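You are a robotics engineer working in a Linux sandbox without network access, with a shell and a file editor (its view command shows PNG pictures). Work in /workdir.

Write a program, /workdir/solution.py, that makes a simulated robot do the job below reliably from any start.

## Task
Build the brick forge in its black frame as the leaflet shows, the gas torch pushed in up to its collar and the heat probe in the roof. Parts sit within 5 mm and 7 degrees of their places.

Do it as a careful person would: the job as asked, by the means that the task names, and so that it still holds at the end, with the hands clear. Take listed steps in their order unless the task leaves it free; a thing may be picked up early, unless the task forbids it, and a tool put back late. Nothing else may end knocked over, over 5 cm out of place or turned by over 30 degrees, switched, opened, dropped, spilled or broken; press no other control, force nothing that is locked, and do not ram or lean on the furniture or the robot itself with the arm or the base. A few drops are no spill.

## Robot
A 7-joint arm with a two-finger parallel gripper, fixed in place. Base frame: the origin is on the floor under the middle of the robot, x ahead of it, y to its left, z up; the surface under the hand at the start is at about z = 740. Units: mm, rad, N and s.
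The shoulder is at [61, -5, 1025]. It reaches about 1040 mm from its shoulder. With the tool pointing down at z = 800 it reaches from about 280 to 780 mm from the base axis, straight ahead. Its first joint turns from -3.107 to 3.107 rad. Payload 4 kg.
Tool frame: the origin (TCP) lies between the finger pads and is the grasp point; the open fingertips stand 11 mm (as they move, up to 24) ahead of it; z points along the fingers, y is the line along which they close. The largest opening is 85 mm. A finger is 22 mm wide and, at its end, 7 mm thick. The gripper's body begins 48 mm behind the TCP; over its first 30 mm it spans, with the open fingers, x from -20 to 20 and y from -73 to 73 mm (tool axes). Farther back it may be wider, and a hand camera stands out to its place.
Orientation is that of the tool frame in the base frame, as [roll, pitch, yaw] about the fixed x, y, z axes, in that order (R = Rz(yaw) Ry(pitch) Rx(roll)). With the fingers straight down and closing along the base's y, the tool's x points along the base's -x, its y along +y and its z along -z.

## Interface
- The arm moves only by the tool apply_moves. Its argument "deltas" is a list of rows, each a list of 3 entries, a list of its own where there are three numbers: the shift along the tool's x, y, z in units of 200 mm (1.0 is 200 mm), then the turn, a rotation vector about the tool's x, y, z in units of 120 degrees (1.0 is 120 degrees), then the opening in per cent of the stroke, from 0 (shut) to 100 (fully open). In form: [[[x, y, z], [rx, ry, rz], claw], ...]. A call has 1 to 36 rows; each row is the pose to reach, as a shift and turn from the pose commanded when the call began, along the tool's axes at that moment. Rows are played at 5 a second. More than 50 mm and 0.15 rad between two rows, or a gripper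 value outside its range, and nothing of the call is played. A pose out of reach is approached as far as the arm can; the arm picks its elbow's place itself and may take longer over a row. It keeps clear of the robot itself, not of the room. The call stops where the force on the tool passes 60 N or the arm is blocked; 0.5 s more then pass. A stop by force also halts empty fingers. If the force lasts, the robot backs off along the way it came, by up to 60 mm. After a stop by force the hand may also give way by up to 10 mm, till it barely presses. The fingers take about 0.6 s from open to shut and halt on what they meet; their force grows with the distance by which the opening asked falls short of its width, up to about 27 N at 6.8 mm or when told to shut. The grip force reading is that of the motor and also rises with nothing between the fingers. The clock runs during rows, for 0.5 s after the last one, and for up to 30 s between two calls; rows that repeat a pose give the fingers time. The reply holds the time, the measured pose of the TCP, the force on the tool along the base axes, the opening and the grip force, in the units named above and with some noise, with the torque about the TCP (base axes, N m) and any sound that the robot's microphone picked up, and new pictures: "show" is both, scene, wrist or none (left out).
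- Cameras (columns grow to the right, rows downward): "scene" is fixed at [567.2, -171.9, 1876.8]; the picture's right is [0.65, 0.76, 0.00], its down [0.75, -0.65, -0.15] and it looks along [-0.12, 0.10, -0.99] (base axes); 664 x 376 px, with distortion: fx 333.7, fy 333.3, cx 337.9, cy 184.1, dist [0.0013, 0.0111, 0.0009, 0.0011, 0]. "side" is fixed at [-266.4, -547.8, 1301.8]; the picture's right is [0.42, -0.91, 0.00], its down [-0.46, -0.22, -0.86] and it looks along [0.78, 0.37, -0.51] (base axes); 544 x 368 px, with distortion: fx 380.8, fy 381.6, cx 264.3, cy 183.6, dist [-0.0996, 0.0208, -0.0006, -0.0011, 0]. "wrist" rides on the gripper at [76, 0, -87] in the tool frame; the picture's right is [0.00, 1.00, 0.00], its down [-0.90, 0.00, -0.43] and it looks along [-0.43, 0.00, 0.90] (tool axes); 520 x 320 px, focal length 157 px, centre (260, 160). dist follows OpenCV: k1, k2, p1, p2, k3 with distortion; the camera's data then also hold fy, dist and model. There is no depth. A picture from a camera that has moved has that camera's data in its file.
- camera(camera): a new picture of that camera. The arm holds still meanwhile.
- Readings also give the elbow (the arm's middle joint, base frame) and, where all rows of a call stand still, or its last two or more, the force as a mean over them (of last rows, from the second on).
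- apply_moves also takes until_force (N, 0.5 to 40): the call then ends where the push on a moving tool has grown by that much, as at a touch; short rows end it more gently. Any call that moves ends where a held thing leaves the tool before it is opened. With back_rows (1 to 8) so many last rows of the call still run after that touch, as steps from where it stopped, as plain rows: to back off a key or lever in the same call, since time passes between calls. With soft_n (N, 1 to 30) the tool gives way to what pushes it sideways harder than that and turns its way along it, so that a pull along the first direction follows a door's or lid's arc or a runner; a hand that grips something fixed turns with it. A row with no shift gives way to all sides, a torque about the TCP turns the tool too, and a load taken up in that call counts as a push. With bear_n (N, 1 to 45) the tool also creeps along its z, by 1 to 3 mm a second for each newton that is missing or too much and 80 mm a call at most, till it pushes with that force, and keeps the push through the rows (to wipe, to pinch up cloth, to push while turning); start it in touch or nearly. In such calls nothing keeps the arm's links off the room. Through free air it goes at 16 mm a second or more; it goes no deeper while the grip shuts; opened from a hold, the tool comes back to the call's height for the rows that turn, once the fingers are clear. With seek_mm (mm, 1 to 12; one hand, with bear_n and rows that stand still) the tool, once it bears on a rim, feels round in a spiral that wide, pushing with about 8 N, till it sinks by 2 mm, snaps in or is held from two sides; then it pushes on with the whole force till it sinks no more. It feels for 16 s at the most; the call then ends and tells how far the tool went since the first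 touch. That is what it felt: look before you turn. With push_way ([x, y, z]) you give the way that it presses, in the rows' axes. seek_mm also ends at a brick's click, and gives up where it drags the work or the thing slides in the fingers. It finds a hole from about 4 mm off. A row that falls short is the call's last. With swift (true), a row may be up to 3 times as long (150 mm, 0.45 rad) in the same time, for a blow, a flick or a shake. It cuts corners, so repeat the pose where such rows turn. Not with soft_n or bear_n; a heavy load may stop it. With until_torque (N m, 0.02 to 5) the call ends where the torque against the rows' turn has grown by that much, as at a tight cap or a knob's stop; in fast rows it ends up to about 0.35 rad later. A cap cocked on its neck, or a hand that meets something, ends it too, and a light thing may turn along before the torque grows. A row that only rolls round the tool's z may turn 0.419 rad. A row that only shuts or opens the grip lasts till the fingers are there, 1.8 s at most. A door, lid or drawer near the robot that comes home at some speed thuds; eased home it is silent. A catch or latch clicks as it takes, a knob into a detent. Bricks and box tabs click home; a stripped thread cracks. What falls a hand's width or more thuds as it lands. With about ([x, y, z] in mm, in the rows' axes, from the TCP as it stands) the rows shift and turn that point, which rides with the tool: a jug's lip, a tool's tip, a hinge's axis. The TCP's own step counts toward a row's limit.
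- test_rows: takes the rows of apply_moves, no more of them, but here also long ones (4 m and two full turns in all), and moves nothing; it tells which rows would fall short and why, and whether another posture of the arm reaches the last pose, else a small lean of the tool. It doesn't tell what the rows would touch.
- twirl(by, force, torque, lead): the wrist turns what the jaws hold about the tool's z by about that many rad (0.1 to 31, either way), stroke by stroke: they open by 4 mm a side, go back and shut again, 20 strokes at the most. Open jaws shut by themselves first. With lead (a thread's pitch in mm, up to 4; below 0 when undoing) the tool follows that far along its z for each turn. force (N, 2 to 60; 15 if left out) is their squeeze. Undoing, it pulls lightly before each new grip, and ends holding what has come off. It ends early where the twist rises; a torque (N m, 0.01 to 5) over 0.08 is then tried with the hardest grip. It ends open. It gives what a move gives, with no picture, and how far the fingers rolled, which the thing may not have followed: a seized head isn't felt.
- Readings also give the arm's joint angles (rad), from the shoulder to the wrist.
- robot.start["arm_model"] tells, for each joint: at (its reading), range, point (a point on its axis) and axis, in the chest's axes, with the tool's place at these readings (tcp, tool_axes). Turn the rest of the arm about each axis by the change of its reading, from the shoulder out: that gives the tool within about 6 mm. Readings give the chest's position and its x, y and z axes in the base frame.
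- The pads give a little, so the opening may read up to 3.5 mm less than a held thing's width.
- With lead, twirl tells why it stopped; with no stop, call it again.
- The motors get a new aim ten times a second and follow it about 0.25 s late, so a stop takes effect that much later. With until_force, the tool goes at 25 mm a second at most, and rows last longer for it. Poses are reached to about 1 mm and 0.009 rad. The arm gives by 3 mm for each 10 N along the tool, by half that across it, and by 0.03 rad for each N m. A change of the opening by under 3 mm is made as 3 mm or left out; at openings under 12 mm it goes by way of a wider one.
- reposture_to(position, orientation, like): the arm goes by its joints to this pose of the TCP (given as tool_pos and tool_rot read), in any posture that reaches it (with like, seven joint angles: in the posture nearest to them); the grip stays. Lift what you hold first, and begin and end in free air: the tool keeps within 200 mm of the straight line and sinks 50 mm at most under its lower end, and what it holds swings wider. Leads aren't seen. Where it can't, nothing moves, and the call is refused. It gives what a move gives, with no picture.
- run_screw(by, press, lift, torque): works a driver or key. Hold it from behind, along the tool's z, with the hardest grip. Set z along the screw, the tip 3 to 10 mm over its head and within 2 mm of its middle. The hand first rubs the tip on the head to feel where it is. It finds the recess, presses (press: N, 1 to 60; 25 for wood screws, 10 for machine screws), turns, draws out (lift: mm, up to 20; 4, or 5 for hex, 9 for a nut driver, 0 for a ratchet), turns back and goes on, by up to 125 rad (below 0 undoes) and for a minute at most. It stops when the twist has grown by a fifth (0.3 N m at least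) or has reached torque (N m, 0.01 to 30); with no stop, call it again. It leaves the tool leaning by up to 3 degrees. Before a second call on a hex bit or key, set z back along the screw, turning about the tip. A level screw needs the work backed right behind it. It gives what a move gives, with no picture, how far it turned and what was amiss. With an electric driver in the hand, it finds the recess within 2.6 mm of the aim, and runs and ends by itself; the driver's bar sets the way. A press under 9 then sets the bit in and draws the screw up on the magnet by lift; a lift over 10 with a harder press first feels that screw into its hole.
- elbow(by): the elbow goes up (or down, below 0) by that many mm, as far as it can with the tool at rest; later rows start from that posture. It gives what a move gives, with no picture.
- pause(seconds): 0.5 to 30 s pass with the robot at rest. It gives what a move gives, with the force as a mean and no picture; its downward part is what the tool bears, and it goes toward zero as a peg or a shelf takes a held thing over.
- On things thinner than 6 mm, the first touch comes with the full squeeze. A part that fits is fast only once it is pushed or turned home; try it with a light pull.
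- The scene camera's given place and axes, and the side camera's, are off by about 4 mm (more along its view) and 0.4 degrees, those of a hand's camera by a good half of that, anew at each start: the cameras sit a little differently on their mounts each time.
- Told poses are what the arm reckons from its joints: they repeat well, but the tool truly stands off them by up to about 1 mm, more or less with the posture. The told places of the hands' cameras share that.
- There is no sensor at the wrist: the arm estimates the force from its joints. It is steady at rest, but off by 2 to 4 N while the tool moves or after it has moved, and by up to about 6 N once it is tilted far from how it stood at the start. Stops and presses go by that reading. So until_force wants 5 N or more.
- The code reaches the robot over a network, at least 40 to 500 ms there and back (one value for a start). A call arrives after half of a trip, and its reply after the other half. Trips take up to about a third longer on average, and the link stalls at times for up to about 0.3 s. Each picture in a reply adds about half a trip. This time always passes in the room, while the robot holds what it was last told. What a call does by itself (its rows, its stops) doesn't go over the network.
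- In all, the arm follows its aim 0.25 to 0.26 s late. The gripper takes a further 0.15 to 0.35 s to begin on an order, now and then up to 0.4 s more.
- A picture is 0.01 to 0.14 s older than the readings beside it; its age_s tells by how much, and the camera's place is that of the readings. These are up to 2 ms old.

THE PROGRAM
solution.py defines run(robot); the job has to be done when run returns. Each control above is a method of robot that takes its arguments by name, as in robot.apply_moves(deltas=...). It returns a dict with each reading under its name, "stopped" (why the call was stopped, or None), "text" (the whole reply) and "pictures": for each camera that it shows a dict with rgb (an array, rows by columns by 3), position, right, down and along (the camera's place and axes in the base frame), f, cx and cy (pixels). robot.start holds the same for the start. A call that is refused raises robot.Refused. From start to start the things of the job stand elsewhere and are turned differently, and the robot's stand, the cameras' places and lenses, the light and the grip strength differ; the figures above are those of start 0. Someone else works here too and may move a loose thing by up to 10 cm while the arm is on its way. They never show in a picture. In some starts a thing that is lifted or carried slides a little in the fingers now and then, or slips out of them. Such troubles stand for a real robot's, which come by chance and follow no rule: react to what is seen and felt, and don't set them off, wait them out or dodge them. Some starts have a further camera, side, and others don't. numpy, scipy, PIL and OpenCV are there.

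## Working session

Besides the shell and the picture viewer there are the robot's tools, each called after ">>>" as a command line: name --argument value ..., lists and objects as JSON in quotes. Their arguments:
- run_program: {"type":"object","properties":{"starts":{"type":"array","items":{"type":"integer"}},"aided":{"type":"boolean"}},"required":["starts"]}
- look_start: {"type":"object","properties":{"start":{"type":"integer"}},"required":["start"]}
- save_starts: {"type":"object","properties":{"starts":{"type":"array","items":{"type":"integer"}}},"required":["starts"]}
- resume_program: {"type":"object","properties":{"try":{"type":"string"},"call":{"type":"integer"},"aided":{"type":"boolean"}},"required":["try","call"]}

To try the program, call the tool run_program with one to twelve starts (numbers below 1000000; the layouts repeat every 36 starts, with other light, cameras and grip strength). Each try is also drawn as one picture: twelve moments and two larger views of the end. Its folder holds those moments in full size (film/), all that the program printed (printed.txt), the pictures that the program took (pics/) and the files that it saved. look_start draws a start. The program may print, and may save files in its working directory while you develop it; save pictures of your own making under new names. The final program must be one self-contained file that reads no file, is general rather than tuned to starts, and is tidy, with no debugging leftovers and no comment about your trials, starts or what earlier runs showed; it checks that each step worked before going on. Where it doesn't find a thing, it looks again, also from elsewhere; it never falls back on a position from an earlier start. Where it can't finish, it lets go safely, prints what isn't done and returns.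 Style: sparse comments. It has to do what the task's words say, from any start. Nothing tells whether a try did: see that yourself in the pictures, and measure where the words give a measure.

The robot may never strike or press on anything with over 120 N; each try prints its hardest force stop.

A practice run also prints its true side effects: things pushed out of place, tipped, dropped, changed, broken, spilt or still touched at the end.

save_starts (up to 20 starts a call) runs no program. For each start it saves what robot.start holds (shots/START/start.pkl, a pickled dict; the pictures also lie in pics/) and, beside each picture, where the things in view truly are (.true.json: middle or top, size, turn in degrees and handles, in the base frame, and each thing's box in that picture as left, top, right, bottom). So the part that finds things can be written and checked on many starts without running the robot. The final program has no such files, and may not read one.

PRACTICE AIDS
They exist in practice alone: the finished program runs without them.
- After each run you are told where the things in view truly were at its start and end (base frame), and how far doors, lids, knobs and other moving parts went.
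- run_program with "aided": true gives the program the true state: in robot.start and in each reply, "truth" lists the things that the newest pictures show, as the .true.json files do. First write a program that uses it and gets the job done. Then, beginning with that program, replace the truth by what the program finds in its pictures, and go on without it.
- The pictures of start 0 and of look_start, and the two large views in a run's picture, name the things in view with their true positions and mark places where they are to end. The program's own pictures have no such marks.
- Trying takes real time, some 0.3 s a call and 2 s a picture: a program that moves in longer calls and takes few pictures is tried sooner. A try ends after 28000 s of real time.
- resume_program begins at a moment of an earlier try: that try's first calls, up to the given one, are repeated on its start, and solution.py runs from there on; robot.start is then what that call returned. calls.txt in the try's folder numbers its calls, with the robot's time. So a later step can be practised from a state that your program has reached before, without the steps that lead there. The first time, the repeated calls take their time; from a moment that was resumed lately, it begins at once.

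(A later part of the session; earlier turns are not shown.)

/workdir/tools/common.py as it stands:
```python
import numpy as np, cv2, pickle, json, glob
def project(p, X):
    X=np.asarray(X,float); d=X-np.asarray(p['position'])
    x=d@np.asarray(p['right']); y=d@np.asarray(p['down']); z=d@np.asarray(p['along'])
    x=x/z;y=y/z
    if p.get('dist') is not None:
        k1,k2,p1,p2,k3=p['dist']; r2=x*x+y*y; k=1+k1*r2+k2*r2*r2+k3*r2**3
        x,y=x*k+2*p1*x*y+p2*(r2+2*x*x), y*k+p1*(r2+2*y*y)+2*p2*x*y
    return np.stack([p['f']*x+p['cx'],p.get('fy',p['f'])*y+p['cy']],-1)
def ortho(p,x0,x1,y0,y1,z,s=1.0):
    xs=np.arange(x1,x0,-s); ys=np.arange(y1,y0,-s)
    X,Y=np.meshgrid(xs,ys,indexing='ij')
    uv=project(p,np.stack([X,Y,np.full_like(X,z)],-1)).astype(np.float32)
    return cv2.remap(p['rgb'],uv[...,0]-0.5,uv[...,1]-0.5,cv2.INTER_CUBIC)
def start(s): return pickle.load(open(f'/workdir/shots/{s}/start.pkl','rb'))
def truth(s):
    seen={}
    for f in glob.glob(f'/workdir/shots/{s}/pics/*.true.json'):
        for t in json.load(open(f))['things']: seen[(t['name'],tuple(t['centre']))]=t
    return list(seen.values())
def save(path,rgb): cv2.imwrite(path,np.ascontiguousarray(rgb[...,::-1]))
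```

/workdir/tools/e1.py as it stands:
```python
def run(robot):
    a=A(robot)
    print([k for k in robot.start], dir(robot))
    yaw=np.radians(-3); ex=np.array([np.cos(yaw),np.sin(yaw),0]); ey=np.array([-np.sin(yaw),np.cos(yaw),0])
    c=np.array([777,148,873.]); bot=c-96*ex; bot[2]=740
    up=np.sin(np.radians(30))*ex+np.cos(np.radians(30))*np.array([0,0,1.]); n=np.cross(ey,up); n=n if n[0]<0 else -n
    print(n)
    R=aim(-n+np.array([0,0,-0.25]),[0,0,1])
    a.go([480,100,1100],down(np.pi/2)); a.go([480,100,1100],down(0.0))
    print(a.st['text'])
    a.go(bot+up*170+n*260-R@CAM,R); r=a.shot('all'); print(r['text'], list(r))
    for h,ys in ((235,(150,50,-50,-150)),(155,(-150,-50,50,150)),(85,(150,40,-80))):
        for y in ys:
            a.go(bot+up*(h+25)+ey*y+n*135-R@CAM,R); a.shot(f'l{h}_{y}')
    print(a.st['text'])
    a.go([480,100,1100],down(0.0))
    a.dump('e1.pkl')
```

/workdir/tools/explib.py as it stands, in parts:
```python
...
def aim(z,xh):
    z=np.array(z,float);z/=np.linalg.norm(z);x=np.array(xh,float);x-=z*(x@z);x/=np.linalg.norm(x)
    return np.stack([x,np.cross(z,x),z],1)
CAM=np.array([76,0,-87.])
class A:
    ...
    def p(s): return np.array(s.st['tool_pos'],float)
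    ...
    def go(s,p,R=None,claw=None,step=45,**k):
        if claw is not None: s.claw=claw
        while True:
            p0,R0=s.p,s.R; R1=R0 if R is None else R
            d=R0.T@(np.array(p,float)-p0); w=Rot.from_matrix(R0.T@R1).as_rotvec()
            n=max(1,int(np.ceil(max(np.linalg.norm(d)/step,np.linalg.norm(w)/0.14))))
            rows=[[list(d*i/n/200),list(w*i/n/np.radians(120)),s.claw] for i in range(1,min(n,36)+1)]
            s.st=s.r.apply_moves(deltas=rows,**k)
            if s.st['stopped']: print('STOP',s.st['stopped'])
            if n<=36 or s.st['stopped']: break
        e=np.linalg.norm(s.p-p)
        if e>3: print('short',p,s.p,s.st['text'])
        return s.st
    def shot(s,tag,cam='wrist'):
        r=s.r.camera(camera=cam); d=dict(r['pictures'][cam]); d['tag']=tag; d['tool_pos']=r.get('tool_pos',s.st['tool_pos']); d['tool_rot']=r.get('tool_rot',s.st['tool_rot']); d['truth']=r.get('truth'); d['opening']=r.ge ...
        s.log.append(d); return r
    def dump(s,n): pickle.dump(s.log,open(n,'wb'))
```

>>> run_program --starts '[5]' --aided true

```text
start 5: the program ran to its end; ended at 26 s after 27 calls; force stops 0; side effects: none; picture: runs/003_start5/film.png
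truly, at the start (base frame, mm): hearth slab middle [304.0, 58.0, 751.0], turned 19.0 degrees; plain wall brick middle [515.0, 507.0, 778.0], turned 97.0 degrees; drilled wall brick middle [479.0, 322.0, 778.0], turned -75.0 degrees; back brick middle [603.0, 235.0, 770.0], turned -17.0 degrees; roof brick middle [341.0, 481.0, 756.0], turned 69.0 degrees; door brick middle [595.0, 168.0, 781.0], turned 25.0 degrees; roof brick middle [325.0, -304.0, 756.0], turned 18.0 degrees; door brick middle [290.0, -180.0, 781.0], turned 68.0 degrees; drilled roof brick middle [334.0, -72.0, 766.0], turned -4.0 degrees; gas torch middle [445.0, -215.0, 776.0], turned -90.0 degrees; heat probe middle [580.0, -194.0, 750.0], turned 48.0 degrees; leaflet middle [777.0, 148.0, 873.0], turned -93.0 degrees
truly, at the end (base frame, mm): hearth slab middle [304.0, 58.0, 751.0], turned 19.0 degrees; plain wall brick middle [515.0, 507.0, 778.0], turned 97.0 degrees; drilled wall brick middle [479.0, 322.0, 778.0], turned -75.0 degrees; back brick middle [603.0, 235.0, 770.0], turned -17.0 degrees; roof brick middle [341.0, 481.0, 756.0], turned 69.0 degrees; door brick middle [595.0, 168.0, 781.0], turned 25.0 degrees; roof brick middle [325.0, -304.0, 756.0], turned 18.0 degrees; door brick middle [290.0, -180.0, 781.0], turned 68.0 degrees; drilled roof brick middle [334.0, -72.0, 766.0], turned -4.0 degrees; gas torch middle [445.0, -215.0, 776.0], turned -90.0 degrees; heat probe middle [580.0, -194.0, 750.0], turned 48.0 degrees; leaflet middle [777.0, 148.0, 873.0], turned -93.0 degrees
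24.9]
chest axes: [[1.0, 0.0, 0.0], [0.0, 1.0, 0.0], [0.0, 0.0, 1.0]]
short [637.38661886 195.3717211  788.35732517] [ 490.5    2.9 1060.8] time_s: 22.0
tool_pos: [490.5, 2.9, 1060.8]
tool_rot: [3.086, 0.003, 2.175]
ft_force: [-3.0, 0.0, 0.9]
wrist_torque: [-0.03, -0.42, 0.03]
opening: 85.2
finger_force: 0.0
joint angles: [0.757, 1.042, 2.1, 1.539, -1.052, 2.04, -3.067]
elbow: [336.1, 240.2, 1231.9]
out of reach, approached as far as the arm can: row 1 (row 1: joint 6, 7 at its end (1 is at the shoulder); short by 20.0 mm and 0.122 rad)
joints allow a turn about the tool's z of: [0.0, -6.283]
chest position: [0.2, 0.0, 1024.9]
chest axes: [[1.0, 0.0, 0.0], [0.0, 1.0, 0.0], [0.0, 0.0, 1.0]]
short [631.10630411  75.53617693 788.35732517] [ 490.4    2.8 1058.5] time_s: 23.7
tool_pos: [490.4, 2.8, 1058.5]
tool_rot: [3.075, 0.004, 2.164]
ft_force: [-1.8, -1.8, -1.0]
wrist_torque: [0.19, -0.3, 0.03]
opening: 85.2
finger_force: 0.0
joint angles: [0.752, 1.052, 2.112, 1.552, -1.066, 2.047, -3.061]
elbow: [339.0, 241.2, 1227.8]
out of reach, approached as far as the arm can: row 1 (row 1: joint 6, 7 at its end (1 is at the shoulder); short by 17.0 mm and 0.122 rad)
joints allow a turn about the tool's z of: [0.0, -6.283]
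chest position: [0.2, 0.0, 1024.9]
chest axes: [[1.0, 0.0, 0.0], [0.0, 1.0, 0.0], [0.0, 0.0, 1.0]]
time_s: 23.7
tool_pos: [490.4, 2.8, 1058.5]
tool_rot: [3.075, 0.004, 2.164]
ft_force: [-1.8, -1.8, -1.0]
wrist_torque: [0.19, -0.3, 0.03]
opening: 85.2
finger_force: 0.0
joint angles: [0.752, 1.052, 2.112, 1.552, -1.066, 2.047, -3.061]
elbow: [339.0, 241.2, 1227.8]
out of reach, approached as far as the arm can: row 1 (row 1: joint 6, 7 at its end (1 is at the shoulder); short by 17.0 mm and 0.122 rad)
joints allow a turn about the tool's z of: [0.0, -6.283]
chest position: [0.2, 0.0, 1024.9]
chest axes: [[1.0, 0.0, 0.0], [0.0, 1.0, 0.0], [0.0, 0.0, 1.0]]
short [480, 100, 1100] [ 489.6    2.3 1058.7] time_s: 25.4
tool_pos: [489.6, 2.3, 1058.7]
tool_rot: [3.077, 0.005, 2.164]
ft_force: [-1.5, -1.4, -2.4]
wrist_torque: [0.19, -0.25, 0.05]
opening: 85.2
finger_force: 0.1
joint angles: [0.754, 1.052, 2.114, 1.555, -1.063, 2.047, -3.06]
elbow: [339.2, 241.1, 1229.0]
out of reach, approached as far as the arm can: row 1 (row 1: joint 6, 7 at its end (1 is at the shoulder); short by 7.0 mm and 0.122 rad)
joints allow a turn about the tool's z of: [0.0, -6.283]
chest position: [0.2, 0.0, 1024.9]
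chest axes: [[1.0, 0.0, 0.0], [0.0, 1.0, 0.0], [0.0, 0.0, 1.0]]
```

```bash
cd /workdir; ls runs/003_start5 runs/003_start5/*/ | head -50; head -30 runs/003_start5/printed.txt; cat runs/003_start5/calls.txt | head -5
cat >> tools/explib.py <<'E'
class Kin:
    def __init__(s,st):
        m=st['arm_model']; c=np.array(st['chest position'],float)
        s.q0=np.array(m['at']); s.lim=np.array(m['range']); s.pt=np.array(m['point'])+c
        s.ax=np.array(m['axis']); s.ax/=np.linalg.norm(s.ax,axis=1)[:,None]
        s.tcp=np.array(m['tcp'])+c; s.R0=np.array(m['tool_axes']).T
    def fk(s,q):
        R=np.eye(3);t=np.zeros(3);P=[];Ax=[]
        Rs=Rot.from_rotvec(s.ax*(np.array(q)-s.q0)[:,None]).as_matrix()
        for i in range(7):
            P.append(R@s.pt[i]+t);Ax.append(R@s.ax[i])
            t=t+R@(s.pt[i]-Rs[i]@s.pt[i]);R=R@Rs[i]
        return R@s.tcp+t,R@s.R0,np.array(P),np.array(Ax)
    def ik(s,p,R,q,pref=None):
        q=np.array(q,float)
        for it in range(80):
            t,Rq,P,Ax=s.fk(q)
            e=np.r_[(p-t)/300,Rot.from_matrix(R@Rq.T).as_rotvec()]
            J=np.vstack([np.cross(Ax,t-P).T/300,Ax.T])
            Ji=J.T@np.linalg.inv(J@J.T+1e-3*np.eye(6))
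            dq=Ji@e
            if it<50:
                g=-0.2*q*np.array([0,0,1,0,0.3,0,0]); dq+=g-Ji@(J@g)
            dq*=min(1,0.4/max(1e-9,abs(dq).max()))
            q=np.clip(q+dq,s.lim[:,0]+0.05,s.lim[:,1]-0.05)
        return q,np.linalg.norm(e)
    def best(s,p,R):
        az=np.arctan2(p[1],p[0]-60); out=[]
        for q7 in (-2,0,2):
            q,e=s.ik(np.array(p,float),R,[az,0.5,0,1.5,0,1.1,q7]); out.append((e>0.005,abs(q[2])+abs(q[4])+e*100,q,e))
        o=min(out,key=lambda x:x[:2]); return o[2],o[3]
def jump(a,p,R):
    if not hasattr(a,'k'): a.k=Kin(a.r.start)
    q,e=a.k.best(p,R)
    try:
        a.st=a.r.reposture_to(position=[float(v) for v in p],orientation=[float(v) for v in Rot.from_matrix(R).as_euler('xyz')],like=[float(v) for v in q])
        print('jump',np.round(q,2),round(e,4),a.st['joint angles'],a.st['time_s'],np.round(a.p-p,1),a.st['stopped'])
        return True
    except a.r.Refused as x: print('refused',x,q,e); return False
E
sed -i 's/a.go(\[480,100,1100\],down(np.pi\/2)); a.go(\[480,100,1100\],down(0.0))/jump(a,[480,100,1100],down(0.0))/' tools/e1.py; sed -i "s/print('short',p,s.p,s.st\['text'\])/print('short',np.round(p),s.p,[l for l in s.st['text'].split(chr(10)) if 'reach' in l])/" tools/explib.py
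cat tools/explib.py tools/e1.py > solution.py
```

```text
runs/003_start5:
calls.txt
e1.pkl
film
film.png
pics
printed.txt
solution.py

runs/003_start5/film/:
00_0s.png
01_0s.png
02_5s.png
03_5s.png
04_10s.png
05_10s.png
06_15s.png
07_15s.png
08_21s.png
09_21s.png
10_26s.png
11_26s.png

runs/003_start5/pics/:
000_scene.json
000_scene.png
000_side.json
000_side.png
000_wrist.json
000_wrist.png
004_wrist.json
004_wrist.png
007_wrist.json
007_wrist.png
009_wrist.json
009_wrist.png
011_wrist.json
011_wrist.png
014_wrist.json
014_wrist.png
016_wrist.json
016_wrist.png
018_wrist.json
018_wrist.png
021_wrist.json
021_wrist.png
023_wrist.json
023_wrist.png
025_wrist.json
025_wrist.png
['stopped', 'text', 'time_s', 'tool_pos', 'tool_rot', 'ft_force', 'wrist_torque', 'opening', 'finger_force', 'joint angles', 'elbow', 'chest position', 'chest axes', 'truth', 'pictures', 'arm_model'] ['Refused', '__class__', '__delattr__', '__dict__', '__dir__', '__doc__', '__eq__', '__firstlineno__', '__format__', '__ge__', '__getattr__', '__getattribute__', '__getstate__', '__gt__', '__hash__', '__init__', '__init_subclass__', '__le__', '__lt__', '__module__', '__ne__', '__new__', '__reduce__', '__reduce_ex__', '__repr__', '__setattr__', '__sizeof__', '__static_attributes__', '__str__', '__subclasshook__', '__weakref__', '_answer', '_n', 'start']
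[-0.86483855  0.04532427  0.5       ]
short [480, 100, 1100] [ 491.5    3.2 1075. ] time_s: 2.7
tool_pos: [491.5, 3.2, 1075.0]
tool_rot: [3.136, 0.005, 2.236]
ft_force: [-1.0, -2.0, 0.2]
wrist_torque: [0.3, -0.11, -0.01]
opening: 85.2
finger_force: 0.1
joint angles: [0.756, 1.011, 2.07, 1.454, -1.004, 2.049, -3.061]
elbow: [332.0, 236.0, 1243.1]
out of reach, approached as far as the arm can: row 8 (row 8: joint 6, 7 at its end (1 is at the shoulder); short by 22.0 mm and 0.14 rad)
joints allow a turn about the tool's z of: [0.0, -6.283]
chest position: [0.2, 0.0, 1024.9]
chest axes: [[1.0, 0.0001, 0.0], [-0.0001, 1.0, 0.0], [0.0, 0.0, 1.0]]
short [480, 100, 1100] [ 490.1    2.  1074.3] time_s: 3.8
tool_pos: [490.1, 2.0, 1074.3]
tool_rot: [3.136, 0.002, 2.227]
ft_force: [-1.3, -1.1, -1.7]
wrist_torque: [0.2, -0.15, 0.05]
opening: 85.2
finger_force: 0.0
joint angles: [0.754, 1.011, 2.068, 1.459, -1.002, 2.049, -3.065]
elbow: [332.0, 235.0, 1243.1]
out of reach, approached as far as the arm can: row 1 (row 1: joint 6, 7 at its end (1 is at the shoulder); short by 7.0 mm and 0.14 rad)
joints allow a turn about the tool's z of: [0.0, -6.283]
chest position: [0.2, 0.0, 1024.9]
chest axes: [[1.0, 0.0, 0.0], [0.0, 1.0, 0.0], [0.0, 0.0, 1.0]]
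time_s: 3.8
tool_pos: [490.1, 2.0, 1074.3]
1 2.7 s apply_moves
2 3.8 s apply_moves
3 4.9 s apply_moves
4 5.3 s camera
5 6.6 s apply_moves
```

>>> run_program --starts '[5]' --aided true

```text
start 5: the program ran to its end; ended at 41 s after 26 calls; force stops 1, the hardest at 72 N; side effects: none; picture: runs/004_start5/film.png
truly, at the start (base frame, mm): hearth slab middle [304.0, 58.0, 751.0], turned 19.0 degrees; plain wall brick middle [515.0, 507.0, 778.0], turned 97.0 degrees; drilled wall brick middle [479.0, 322.0, 778.0], turned -75.0 degrees; back brick middle [603.0, 235.0, 770.0], turned -17.0 degrees; roof brick middle [341.0, 481.0, 756.0], turned 69.0 degrees; door brick middle [595.0, 168.0, 781.0], turned 25.0 degrees; roof brick middle [325.0, -304.0, 756.0], turned 18.0 degrees; door brick middle [290.0, -180.0, 781.0], turned 68.0 degrees; drilled roof brick middle [334.0, -72.0, 766.0], turned -4.0 degrees; gas torch middle [445.0, -215.0, 776.0], turned -90.0 degrees; heat probe middle [580.0, -194.0, 750.0], turned 48.0 degrees; leaflet middle [777.0, 148.0, 873.0], turned -93.0 degrees
truly, at the end (base frame, mm): hearth slab middle [304.0, 58.0, 751.0], turned 19.0 degrees; plain wall brick middle [515.0, 507.0, 778.0], turned 97.0 degrees; drilled wall brick middle [479.0, 322.0, 778.0], turned -75.0 degrees; back brick middle [600.0, 140.0, 770.0], turned -21.0 degrees; roof brick middle [341.0, 481.0, 756.0], turned 69.0 degrees; door brick middle [587.0, 109.0, 781.0], turned -22.0 degrees; roof brick middle [325.0, -304.0, 756.0], turned 18.0 degrees; door brick middle [290.0, -180.0, 781.0], turned 68.0 degrees; drilled roof brick middle [334.0, -72.0, 766.0], turned -4.0 degrees; gas torch middle [445.0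, -215.0, 776.0], turned -90.0 degrees; heat probe middle [580.0, -194.0, 750.0], turned 48.0 degrees; leaflet middle [777.0, 148.0, 873.0], turned -93.0 degrees
['stopped', 'text', 'time_s', 'tool_pos', 'tool_rot', 'ft_force', 'wrist_torque', 'opening', 'finger_force', 'joint angles', 'elbow', 'chest position', 'chest axes', 'truth', 'pictures', 'arm_model'] ['Refused', '__class__', '__delattr__', '__dict__', '__dir__', '__doc__', '__eq__', '__firstlineno__', '__format__', '__ge__', '__getattr__', '__getattribute__', '__getstate__', '__gt__', '__hash__', '__init__', '__init_subclass__', '__le__', '__lt__', '__module__', '__ne__', '__new__', '__reduce__', '__reduce_ex__', '__repr__', '__setattr__', '__sizeof__', '__static_attributes__', '__str__', '__subclasshook__', '__weakref__', '_answer', '_n', 'start']
[-0.86483855  0.04532427  0.5       ]
jump [ 0.23  0.28  0.    1.35  0.    1.51 -0.23] 0.0 [0.216, 0.284, -0.017, 1.347, 0.002, 1.51, -0.232] 7.8 [ 0.4  0.1 -0.3] None
time_s: 7.8
tool_pos: [480.4, 100.1, 1099.7]
tool_rot: [-3.138, 0.0, 0.002]
ft_force: [-0.9, -1.6, -2.3]
wrist_torque: [0.19, -0.19, -0.11]
opening: 85.2
finger_force: 0.1
joint angles: [0.216, 0.284, -0.017, 1.347, 0.002, 1.51, -0.232]
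elbow: [177.0, 20.0, 1429.1]
chest position: [0.2, 0.0, 1024.9]
chest axes: [[1.0, 0.0, 0.0], [0.0, 1.0, 0.0], [0.0, 0.0, 1.0]]
taken ['stopped', 'text', 'taken', 'truth', 'pictures']
short [637. 195. 788.] [637.9 206.5 789.8] []
STOP stopped in row 3: the force on the tool passed its limit at 72 N (the readings are from after the stop); the commanded pose is now the measured one
short [631.  76. 788.] [636.9 209.3 797.4] []
time_s: 36.6
tool_pos: [636.9, 209.3, 797.4]
tool_rot: [-3.096, -0.904, -0.08]
ft_force: [-0.5, 6.7, -1.3]
wrist_torque: [-0.63, -0.13, -0.46]
opening: 85.2
finger_force: 0.1
joint angles: [1.175, 1.1, 0.913, 2.051, 0.206, -0.464, -1.196]
elbow: [213.9, 344.1, 1211.9]
joints allow a turn about the tool's z of: [5.061, -5.76]
chest position: [0.3, 0.3, 1024.9]
chest axes: [[1.0, -0.0016, 0.0], [0.0016, 1.0, -0.0007], [0.0, 0.0007, 1.0]]
stops so far: 1, the hardest at 72 N
stopped in row 3: the force on the tool passed its limit at 72 N (the readings are from after the stop); the commanded pose is now the measured one
short [ 480  100 1100] [ 483.2   84.8 1094.4] []
```

```bash
cd /workdir/tools; python3 -c "
from common import *
L=pickle.load(open('../runs/004_start5/e1.pkl','rb'))
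print([l['tag'] for l in L])
save('/tmp/a.png',np.vstack([np.hstack([l['rgb'] for l in L[i:i+3]]) for i in range(0,12,3)]))
"
```

```text
['all', 'l235_150', 'l235_50', 'l235_-50', 'l235_-150', 'l155_-150', 'l155_-50', 'l155_50', 'l155_150', 'l85_150', 'l85_40', 'l85_-80']
```

View /tmp/a.png

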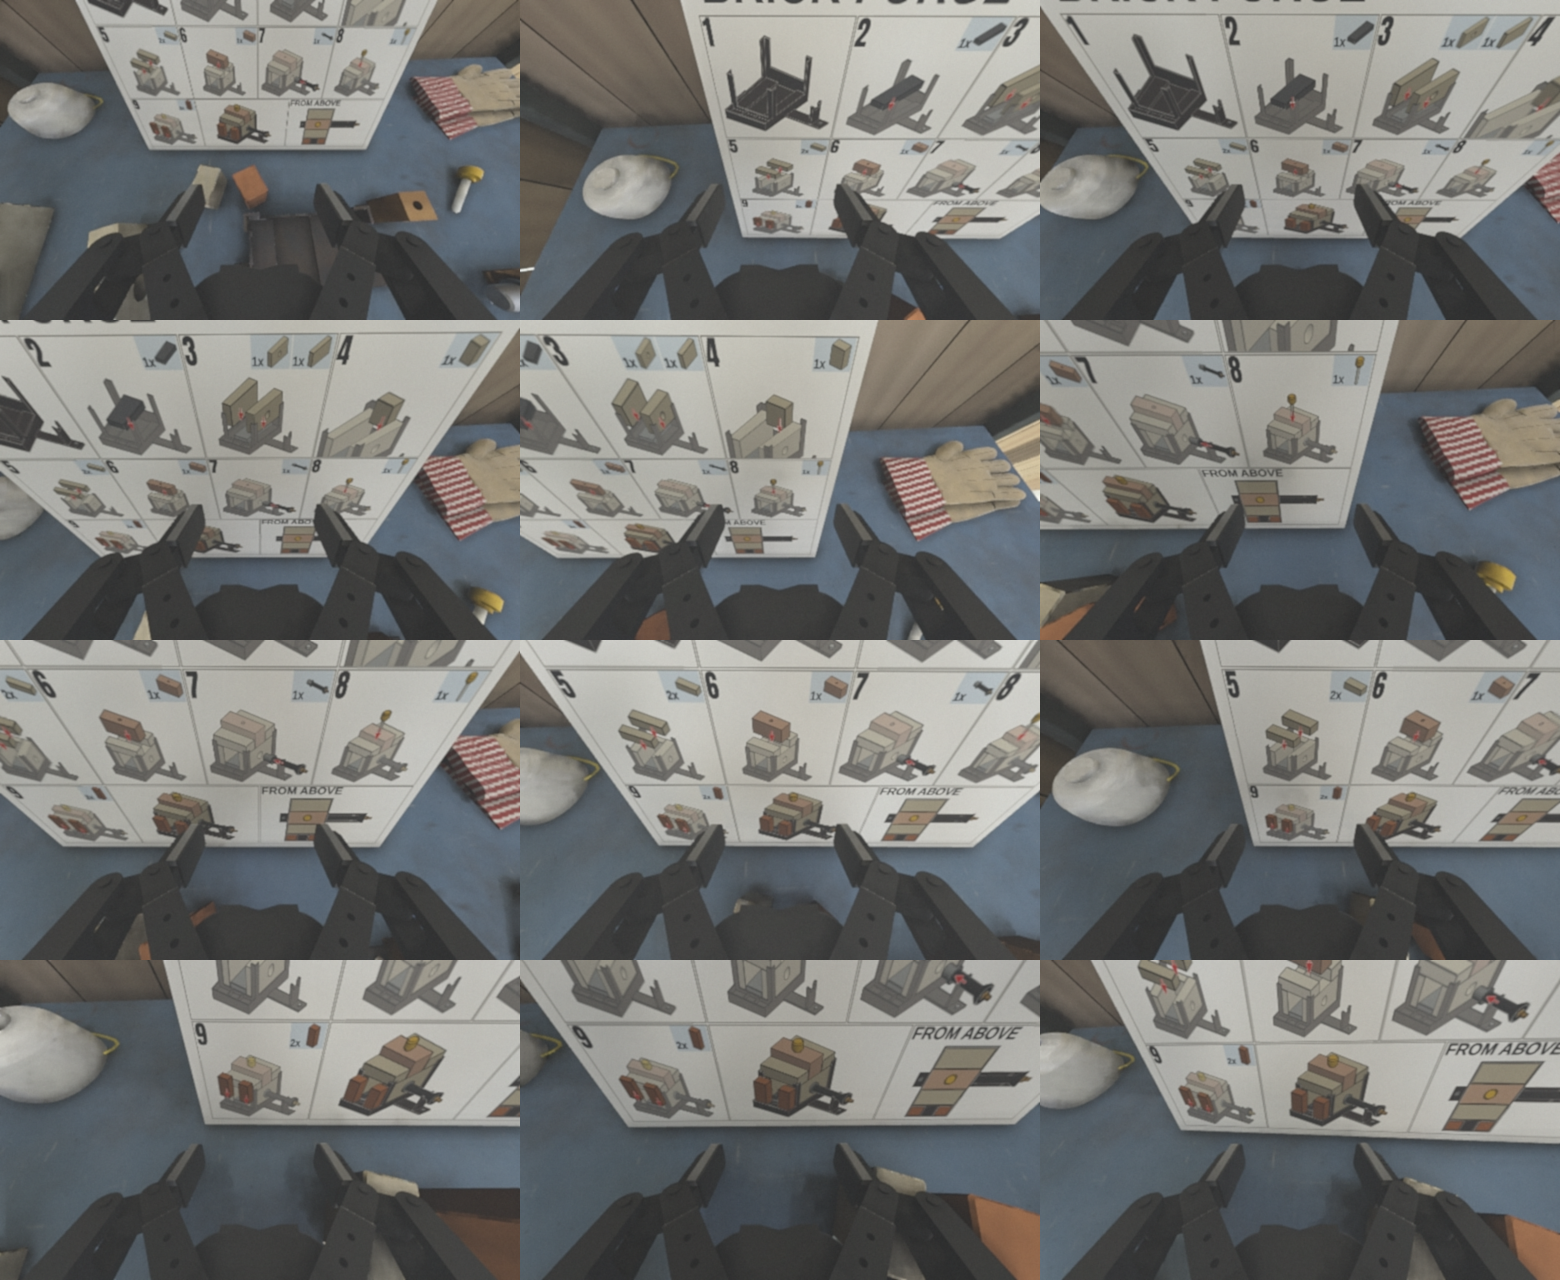

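```bash
cd /workdir/tools; cat > leaf.py <<'E'
from common import *
from scipy.optimize import minimize
L=pickle.load(open('../runs/004_start5/e1.pkl','rb'))
def plane(x):
    yaw,t,d=x
    ex=np.array([np.cos(yaw),np.sin(yaw),0]); ey=np.array([-np.sin(yaw),np.cos(yaw),0])
    bot=np.array([777,148,740.])+d*ex; up=np.sin(t)*ex+np.cos(t)*np.array([0,0,1.])
    return bot,-ey,up
def warp(l,x,u0,u1,v0,v1,s,it=cv2.INTER_CUBIC):
    b,eu,ev=plane(x); U,V=np.meshgrid(np.arange(u0,u1,s),np.arange(v1,v0,-s))
    uv=project(l,b+U[...,None]*eu+V[...,None]*ev).astype(np.float32)
    return cv2.remap(l['rgb'],uv[...,0]-.5,uv[...,1]-.5,it)
def cost(x):
    x=x*[.01,.01,1]
    I=[warp(L[i],x,-100,100,90,180,1).mean(2) for i in (0,6,7)]
    I=[cv2.GaussianBlur(i,(0,0),1.5) for i in I]; I=[(i-i.mean())/i.std() for i in I]
    return np.var(I,axis=0).mean()
r=min((minimize(cost,[-5,t,-96],method='Nelder-Mead',options=dict(initial_simplex=np.array([-5,t,-96])+np.vstack([np.zeros(3),np.diag([1,3,3])]))) for t in (50,58,65)),key=lambda r:r.fun)
x=r.x*[.01,.01,1]; print(x,np.degrees(x[:2]),r.fun)
row=lambda idx,v0,v1:np.hstack([warp(L[i],x,-210+105*k,-105+105*k,v0,v1,0.22) for k,i in enumerate(idx)])
save('/tmp/a.png',np.vstack([row((1,2,3,4),180,290),row((8,7,6,5),90,185)]))
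save('/tmp/b.png',np.hstack([warp(L[9],x,-210,-100,0,100,.18),warp(L[10],x,-100,0,0,100,.18),warp(L[10],x,0,150,0,100,.18)]))
E
python3 leaf.py
```

```text
[-5.80241413e-02  5.05771709e-01 -9.51648219e+01] [-3.32453841 28.9785843 ] 0.020888309177894214
```

View /tmp/a.png

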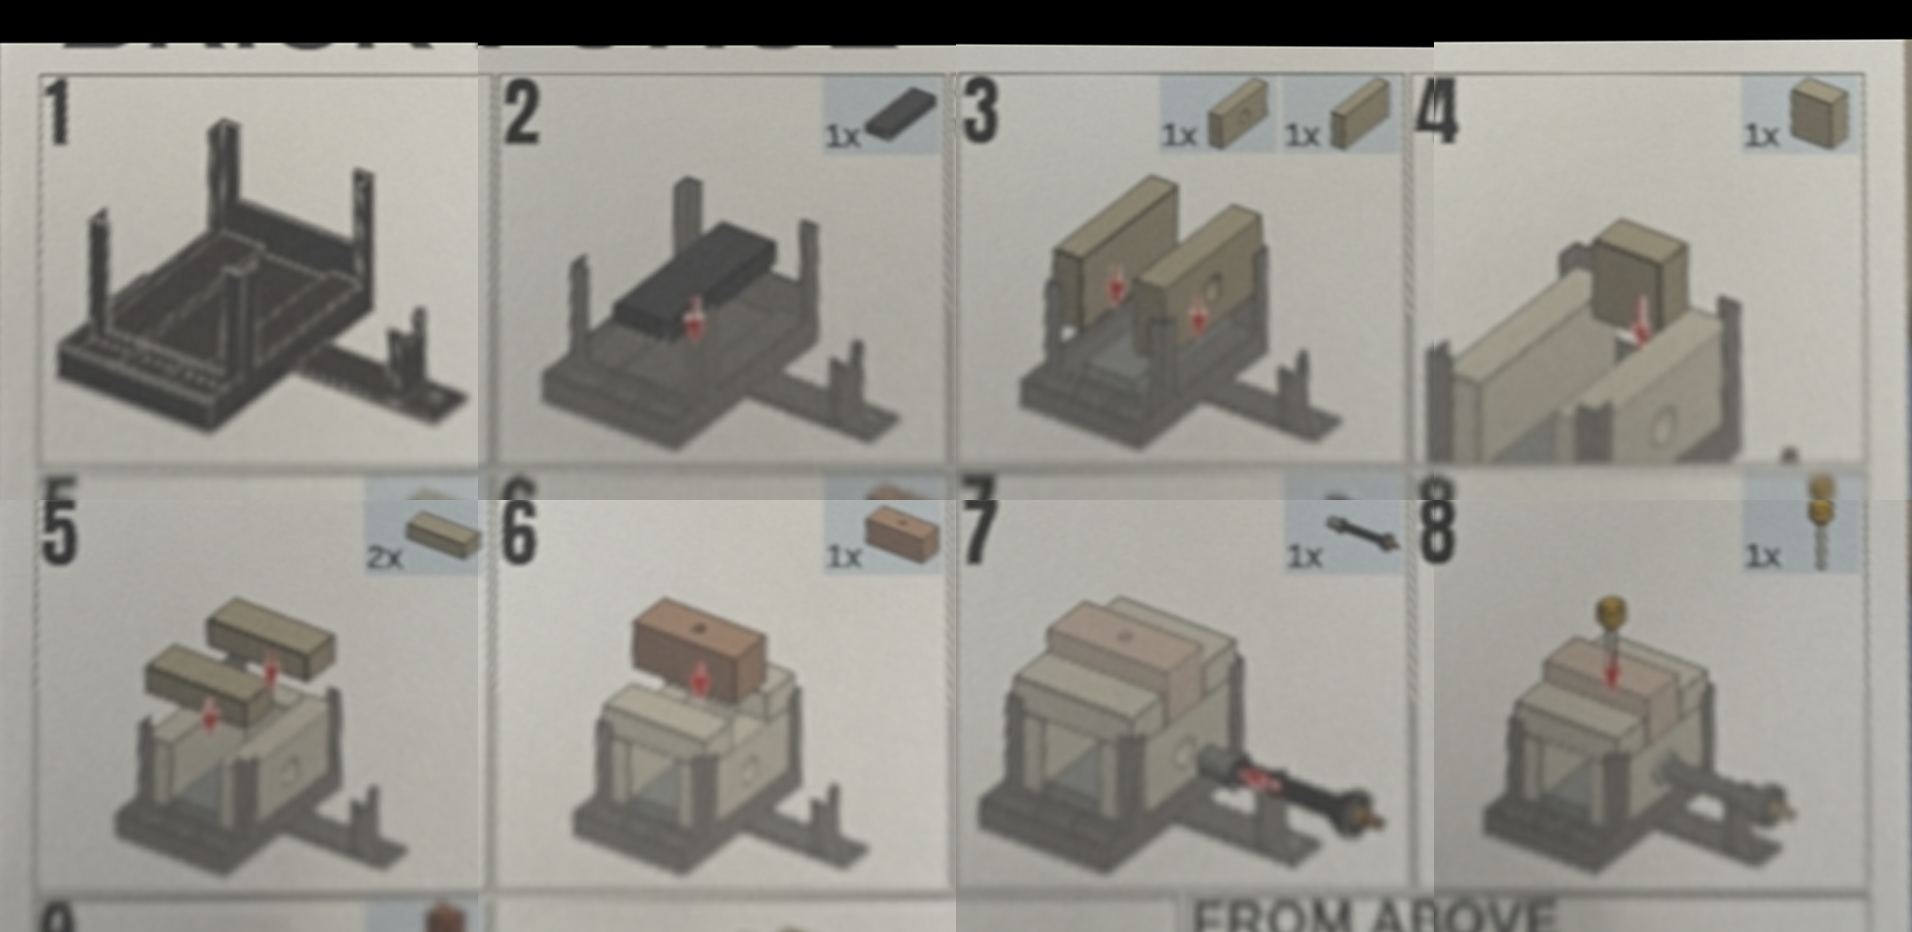

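View /tmp/b.png

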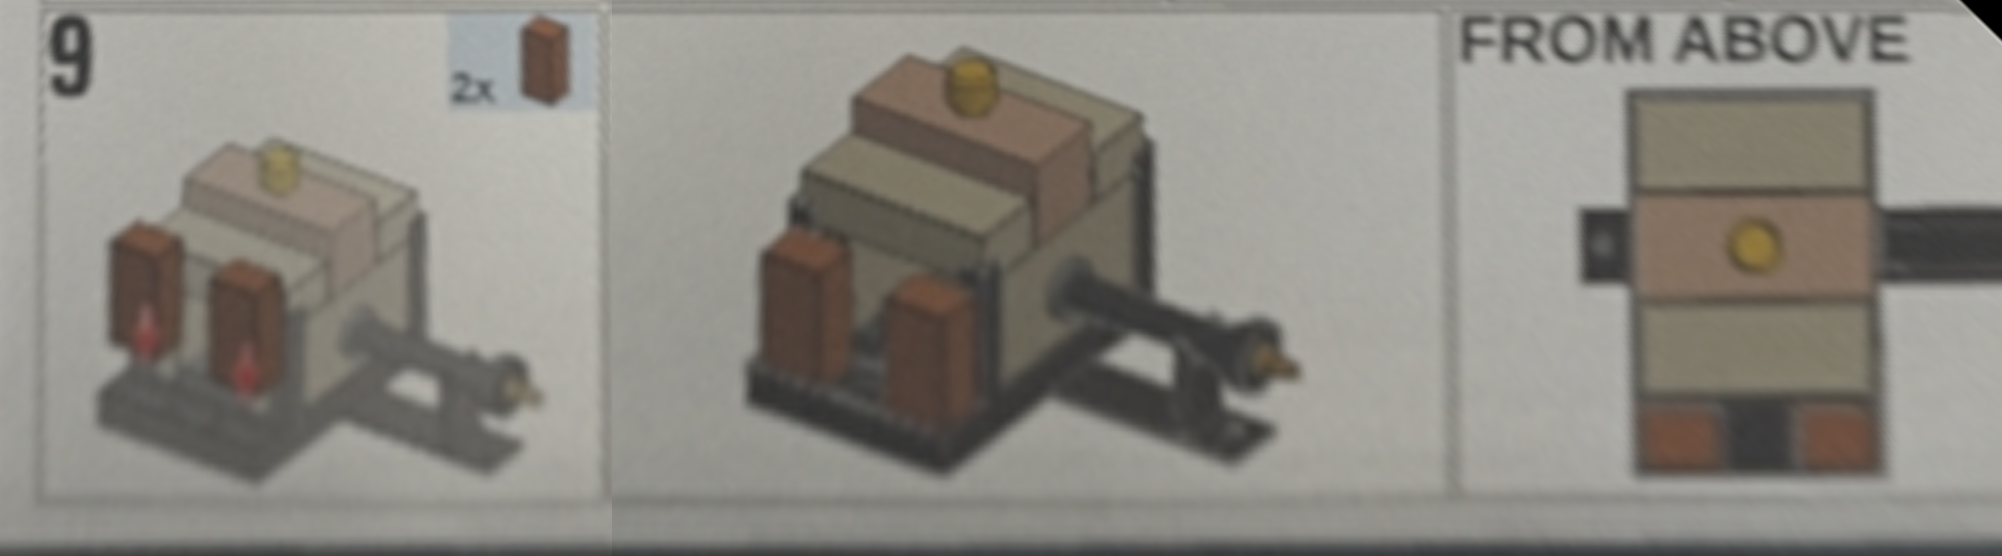

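```bash
cd /workdir/tools; python3 -c "
from common import *
st=start(29)
im=ortho(st['pictures']['scene'],200,800,-400,700,745,1.0)
im=np.clip(im*1.5,0,255).astype(np.uint8)
for x in range(200,801,100): cv2.putText(im,str(x),(0,800-x),0,0.4,(255,255,0),1); cv2.line(im,(0,800-x),(1100,800-x),(255,255,0),1)
for y in range(-400,701,100): cv2.putText(im,str(y),(700-y,595),0,0.4,(255,255,0),1); cv2.line(im,(700-y,0),(700-y,600),(255,255,0),1)
save('/tmp/a.png',im)
for t in truth(29): print(t['name'],t['centre'],t['yaw'])
"
```

```text
hearth slab [623.0, 524.0, 751.0] -128.0
plain wall brick [533.0, 293.0, 778.0] -98.0
drilled wall brick [570.0, 390.0, 778.0] 74.0
back brick [278.0, 69.0, 770.0] 107.0
roof brick [404.0, 559.0, 756.0] 66.0
door brick [278.0, 154.0, 781.0] -145.0
roof brick [360.0, -49.0, 756.0] 112.0
door brick [399.0, 309.0, 781.0] 111.0
drilled roof brick [578.0, -120.0, 766.0] 175.0
gas torch [445.0, -165.0, 776.0] -90.0
heat probe [632.0, 194.0, 750.0] 76.0
```

View /tmp/a.png

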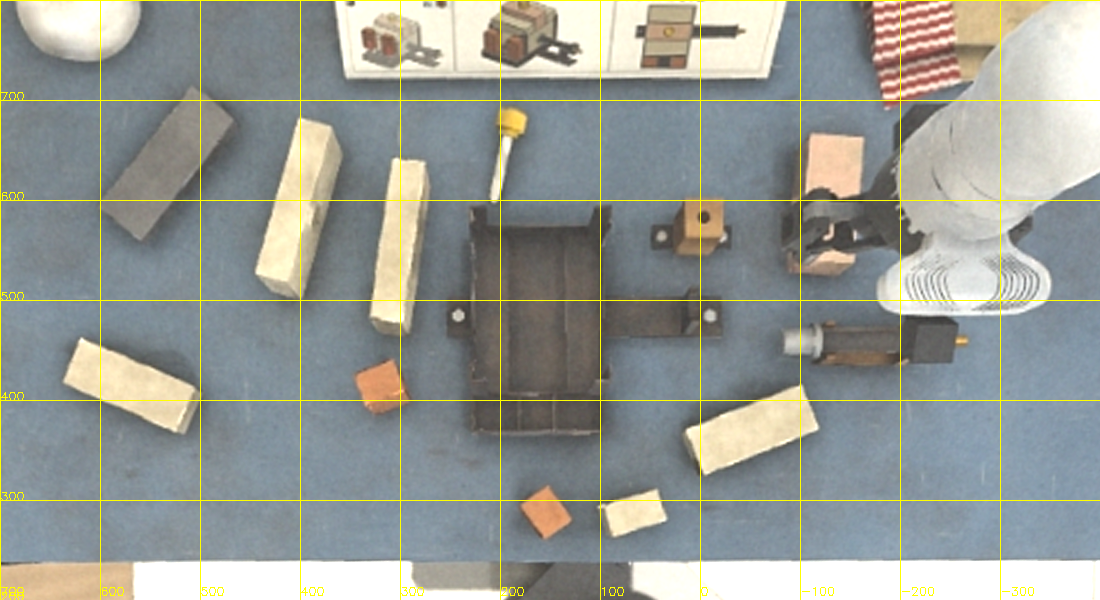

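```bash
cd /workdir; cat > tools/e2.py <<'E'
import time
def view(a,tag,t,az,el,d,flip=False):
    az,el=np.radians(az),np.radians(el)
    n=np.array([np.cos(az)*np.cos(el),np.sin(az)*np.cos(el),np.sin(el)])
    h=np.array([np.cos(az),np.sin(az),0])*(-1 if flip else 1)
    R=aim(-n,h); p=np.array(t)+d*n-R@CAM
    if p[2]<860: p=p+n*(860-p[2])/n[2]
    if not hasattr(a,'k'): a.k=Kin(a.r.start)
    q,e=a.k.best(p,R)
    if e>0.005: print('skip',tag,az,el); return
    if a.p[2]<930: a.go(a.p+[0,0,930-a.p[2]])
    if jump(a,np.array([p[0],p[1],max(p[2],930)]),R):
        a.go(p,R); a.shot(tag)
def run(robot):
    a=A(robot)
    F=[470,150,765]
    for az in (-120,-60,0,60,120): view(a,'frame',F,az,90,200)
    for az in (135,90,45,0,-45,-90,-135): view(a,'frame',F,az,55,190)
    for az in (0,40,-40): view(a,'frame',F,az+180,55,230,True)
    for az,el in ((-90,50),(-45,50),(0,55),(90,55)): view(a,'rest',[483,20,770],az,el,140)
    view(a,'holder',[562,8,800],0,90,150)
    for az,el in ((0,90),(-90,90),(0,55),(-90,45),(90,55)): view(a,'torch',[445,-165,776],az,el,160)
    for az,el in ((0,90),(90,90),(90,55)): view(a,'probe',[640,194,750],az,el,160)
    for az,el in ((74,55),(-106,55)): view(a,'wall',[570,390,790],az,el,170)
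    view(a,'droof',[578,-120,790],-90,90,150)
    a.dump('e2.pkl')
E
cat tools/explib.py tools/e2.py > solution.py
```

```text
(no output)
```

>>> run_program --starts '[29]' --aided true

```text
start 29: the program ran to its end; ended at 182 s after 111 calls; force stops 0; side effects: none; picture: runs/005_start29/film.png
truly, at the start (base frame, mm): hearth slab middle [623.0, 524.0, 751.0], turned -128.0 degrees; plain wall brick middle [533.0, 293.0, 778.0], turned -98.0 degrees; drilled wall brick middle [570.0, 390.0, 778.0], turned 74.0 degrees; back brick middle [278.0, 69.0, 770.0], turned 107.0 degrees; roof brick middle [404.0, 559.0, 756.0], turned 66.0 degrees; door brick middle [278.0, 154.0, 781.0], turned -145.0 degrees; roof brick middle [360.0, -49.0, 756.0], turned 112.0 degrees; door brick middle [399.0, 309.0, 781.0], turned 111.0 degrees; drilled roof brick middle [578.0, -120.0, 766.0], turned 175.0 degrees; gas torch middle [445.0, -165.0, 776.0], turned -90.0 degrees; heat probe middle [632.0, 194.0, 750.0], turned 76.0 degrees
truly, at the end (base frame, mm): hearth slab middle [623.0, 524.0, 751.0], turned -128.0 degrees; plain wall brick middle [533.0, 293.0, 778.0], turned -98.0 degrees; drilled wall brick middle [570.0, 390.0, 778.0], turned 74.0 degrees; back brick middle [278.0, 69.0, 770.0], turned 107.0 degrees; roof brick middle [404.0, 559.0, 756.0], turned 66.0 degrees; door brick middle [278.0, 154.0, 781.0], turned -145.0 degrees; roof brick middle [360.0, -49.0, 756.0], turned 112.0 degrees; door brick middle [399.0, 309.0, 781.0], turned 111.0 degrees; drilled roof brick middle [578.0, -120.0, 766.0], turned 175.0 degrees; gas torch middle [445.0, -165.0, 776.0], turned -90.0 degrees; heat probe middle [632.0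, 194.0, 750.0], turned 76.0 degrees; leaflet middle [809.0, 140.0, 873.0], turned -90.0 degrees; work gloves middle [785.0, -302.0, 753.0], turned -81.0 degrees
  0.2] None
jump [-0.13  0.46 -0.09  1.88 -0.71  0.97 -1.06] 0.0 [-0.119, 0.459, -0.075, 1.885, -0.726, 0.974, -1.049] 67.4 [0.6 0.  0.4] None
jump [ 0.    0.24 -0.1   2.25 -1.17  0.38 -1.4 ] 0.0 [0.021, 0.237, -0.08, 2.258, -1.187, 0.387, -1.379] 72.1 [-0.3  0.4 -0.1] None
skip frame 3.141592653589793 0.9599310885968813
skip frame 3.839724354387525 0.9599310885968813
jump [ 1.23  0.43  0.07  1.93  0.64  1.07 -2.26] 0.0 [1.218, 0.433, 0.058, 1.929, 0.644, 1.08, -2.258] 80.8 [0.  0.1 0.3] None
jump [-0.41  0.56 -0.09  1.77 -0.67  1.17 -0.86] 0.0 [-0.405, 0.56, -0.073, 1.768, -0.674, 1.18, -0.85] 88.2 [0.3 0.1 0.1] None
jump [-0.22  0.76 -0.05  1.36 -0.35  1.62 -0.52] 0.0 [-0.222, 0.756, -0.054, 1.363, -0.344, 1.614, -0.527] 92.7 [ 0.1 -0.2  0.4] None
jump [ 0.03  0.77 -0.    1.28 -0.02  1.7  -0.03] 0.0 [0.03, 0.766, -0.009, 1.281, -0.014, 1.703, -0.037] 97.4 [0.2 0.6 0.3] None
jump [0.43 0.53 0.07 1.74 0.58 1.17 0.9 ] 0.0 [0.428, 0.532, 0.079, 1.74, 0.578, 1.171, 0.902] 103.4 [-0.1 -0.3  0.4] None
jump [ 0.02  0.4   0.    1.75  0.    0.99 -0.02] 0.0 [0.024, 0.396, 0.012, 1.758, -0.003, 0.984, -0.009] 109.2 [ 0.  -0.7  0.7] None
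jump [-0.49  0.25 -0.    1.99  0.    0.91  0.49] 0.0 [-0.494, 0.244, 0.003, 1.988, -0.003, 0.908, 0.499] 113.8 [-0.3 -0.2  0.1] None
jump [-0.23  0.34 -0.    1.85  0.    0.95 -1.34] 0.0 [-0.213, 0.339, 0.024, 1.85, -0.009, 0.955, -1.328] 122.3 [ 0.5 -0.4  0.3] None
jump [-0.29  0.76  0.02  1.3   0.16  1.67  0.27] 0.0 [-0.291, 0.757, 0.014, 1.3, 0.162, 1.67, 0.269] 130.2 [-0.   0.3 -0.4] None
jump [-0.82  0.75 -0.07  1.44 -0.49  1.54 -0.64] 0.0 [-0.805, 0.75, -0.042, 1.442, -0.501, 1.552, -0.637] 136.0 [ 0.1 -0.   0.2] None
jump [0.04 0.41 0.09 1.97 0.77 0.9  1.08] 0.0 [0.021, 0.41, 0.056, 1.967, 0.777, 0.913, 1.066] 144.1 [-0.1  0.5  0.1] None
jump [ 0.37  0.64  0.    1.33 -0.    1.17 -0.37] 0.0 [0.38, 0.637, 0.024, 1.34, -0.012, 1.164, -0.356] 151.4 [-0.4 -0.1 -0.6] None
jump [ 0.2   0.76  0.    1.1  -0.    1.28  1.37] 0.0 [0.182, 0.764, -0.035, 1.098, 0.026, 1.281, 1.356] 159.6 [ 0.   0.1 -0.1] None
jump [0.58 1.07 0.1  0.64 0.44 1.74 1.07] 0.0 [0.585, 1.066, 0.126, 0.648, 0.422, 1.733, 1.068] 164.2 [-0.1  0.2 -0.2] None
skip wall 1.2915436464758039 0.9599310885968813
jump [ 0.36  0.67 -0.16  1.49 -0.58  0.63 -1.91] 0.0 [0.375, 0.667, -0.141, 1.499, -0.616, 0.634, -1.878] 175.9 [-0.2 -0.4 -0.4] None
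jump [-0.09  0.59 -0.    1.42  0.    1.13 -1.48] 0.0 [-0.058, 0.593, 0.051, 1.417, -0.031, 1.131, -1.457] 180.3 [ 0.3 -0.1 -0.6] None
```

```bash
cd /workdir/tools; python3 -c "
from common import *
L=pickle.load(open('../runs/005_start29/e2.pkl','rb'))
print([(i,l['tag']) for i,l in enumerate(L)])
def en(l,i):
    im=(np.clip((l['rgb']/255.)*1.8,0,1)**0.8*255).astype(np.uint8)[0:220,110:410]; im=cv2.resize(im,None,fx=2,fy=2,interpolation=cv2.INTER_CUBIC); cv2.putText(im,str(i),(5,20),0,0.7,(255,255,0),2); return im
I=[en(l,i) for i,l in enumerate(L)]
save('/tmp/a.png',np.vstack([np.hstack([I[j] for j in r]) for r in ((2,0,5),(7,8,10),(12,13,15))]))
save('/tmp/b.png',np.vstack([np.hstack([I[j] for j in r]) for r in ((17,18,20),(21,22,23),(25,26,27))]))
"
```

```text
[(0, 'frame'), (1, 'frame'), (2, 'frame'), (3, 'frame'), (4, 'frame'), (5, 'frame'), (6, 'frame'), (7, 'frame'), (8, 'frame'), (9, 'frame'), (10, 'frame'), (11, 'frame'), (12, 'frame'), (13, 'rest'), (14, 'rest'), (15, 'rest'), (16, 'rest'), (17, 'holder'), (18, 'torch'), (19, 'torch'), (20, 'torch'), (21, 'torch'), (22, 'torch'), (23, 'probe'), (24, 'probe'), (25, 'probe'), (26, 'wall'), (27, 'droof')]
```

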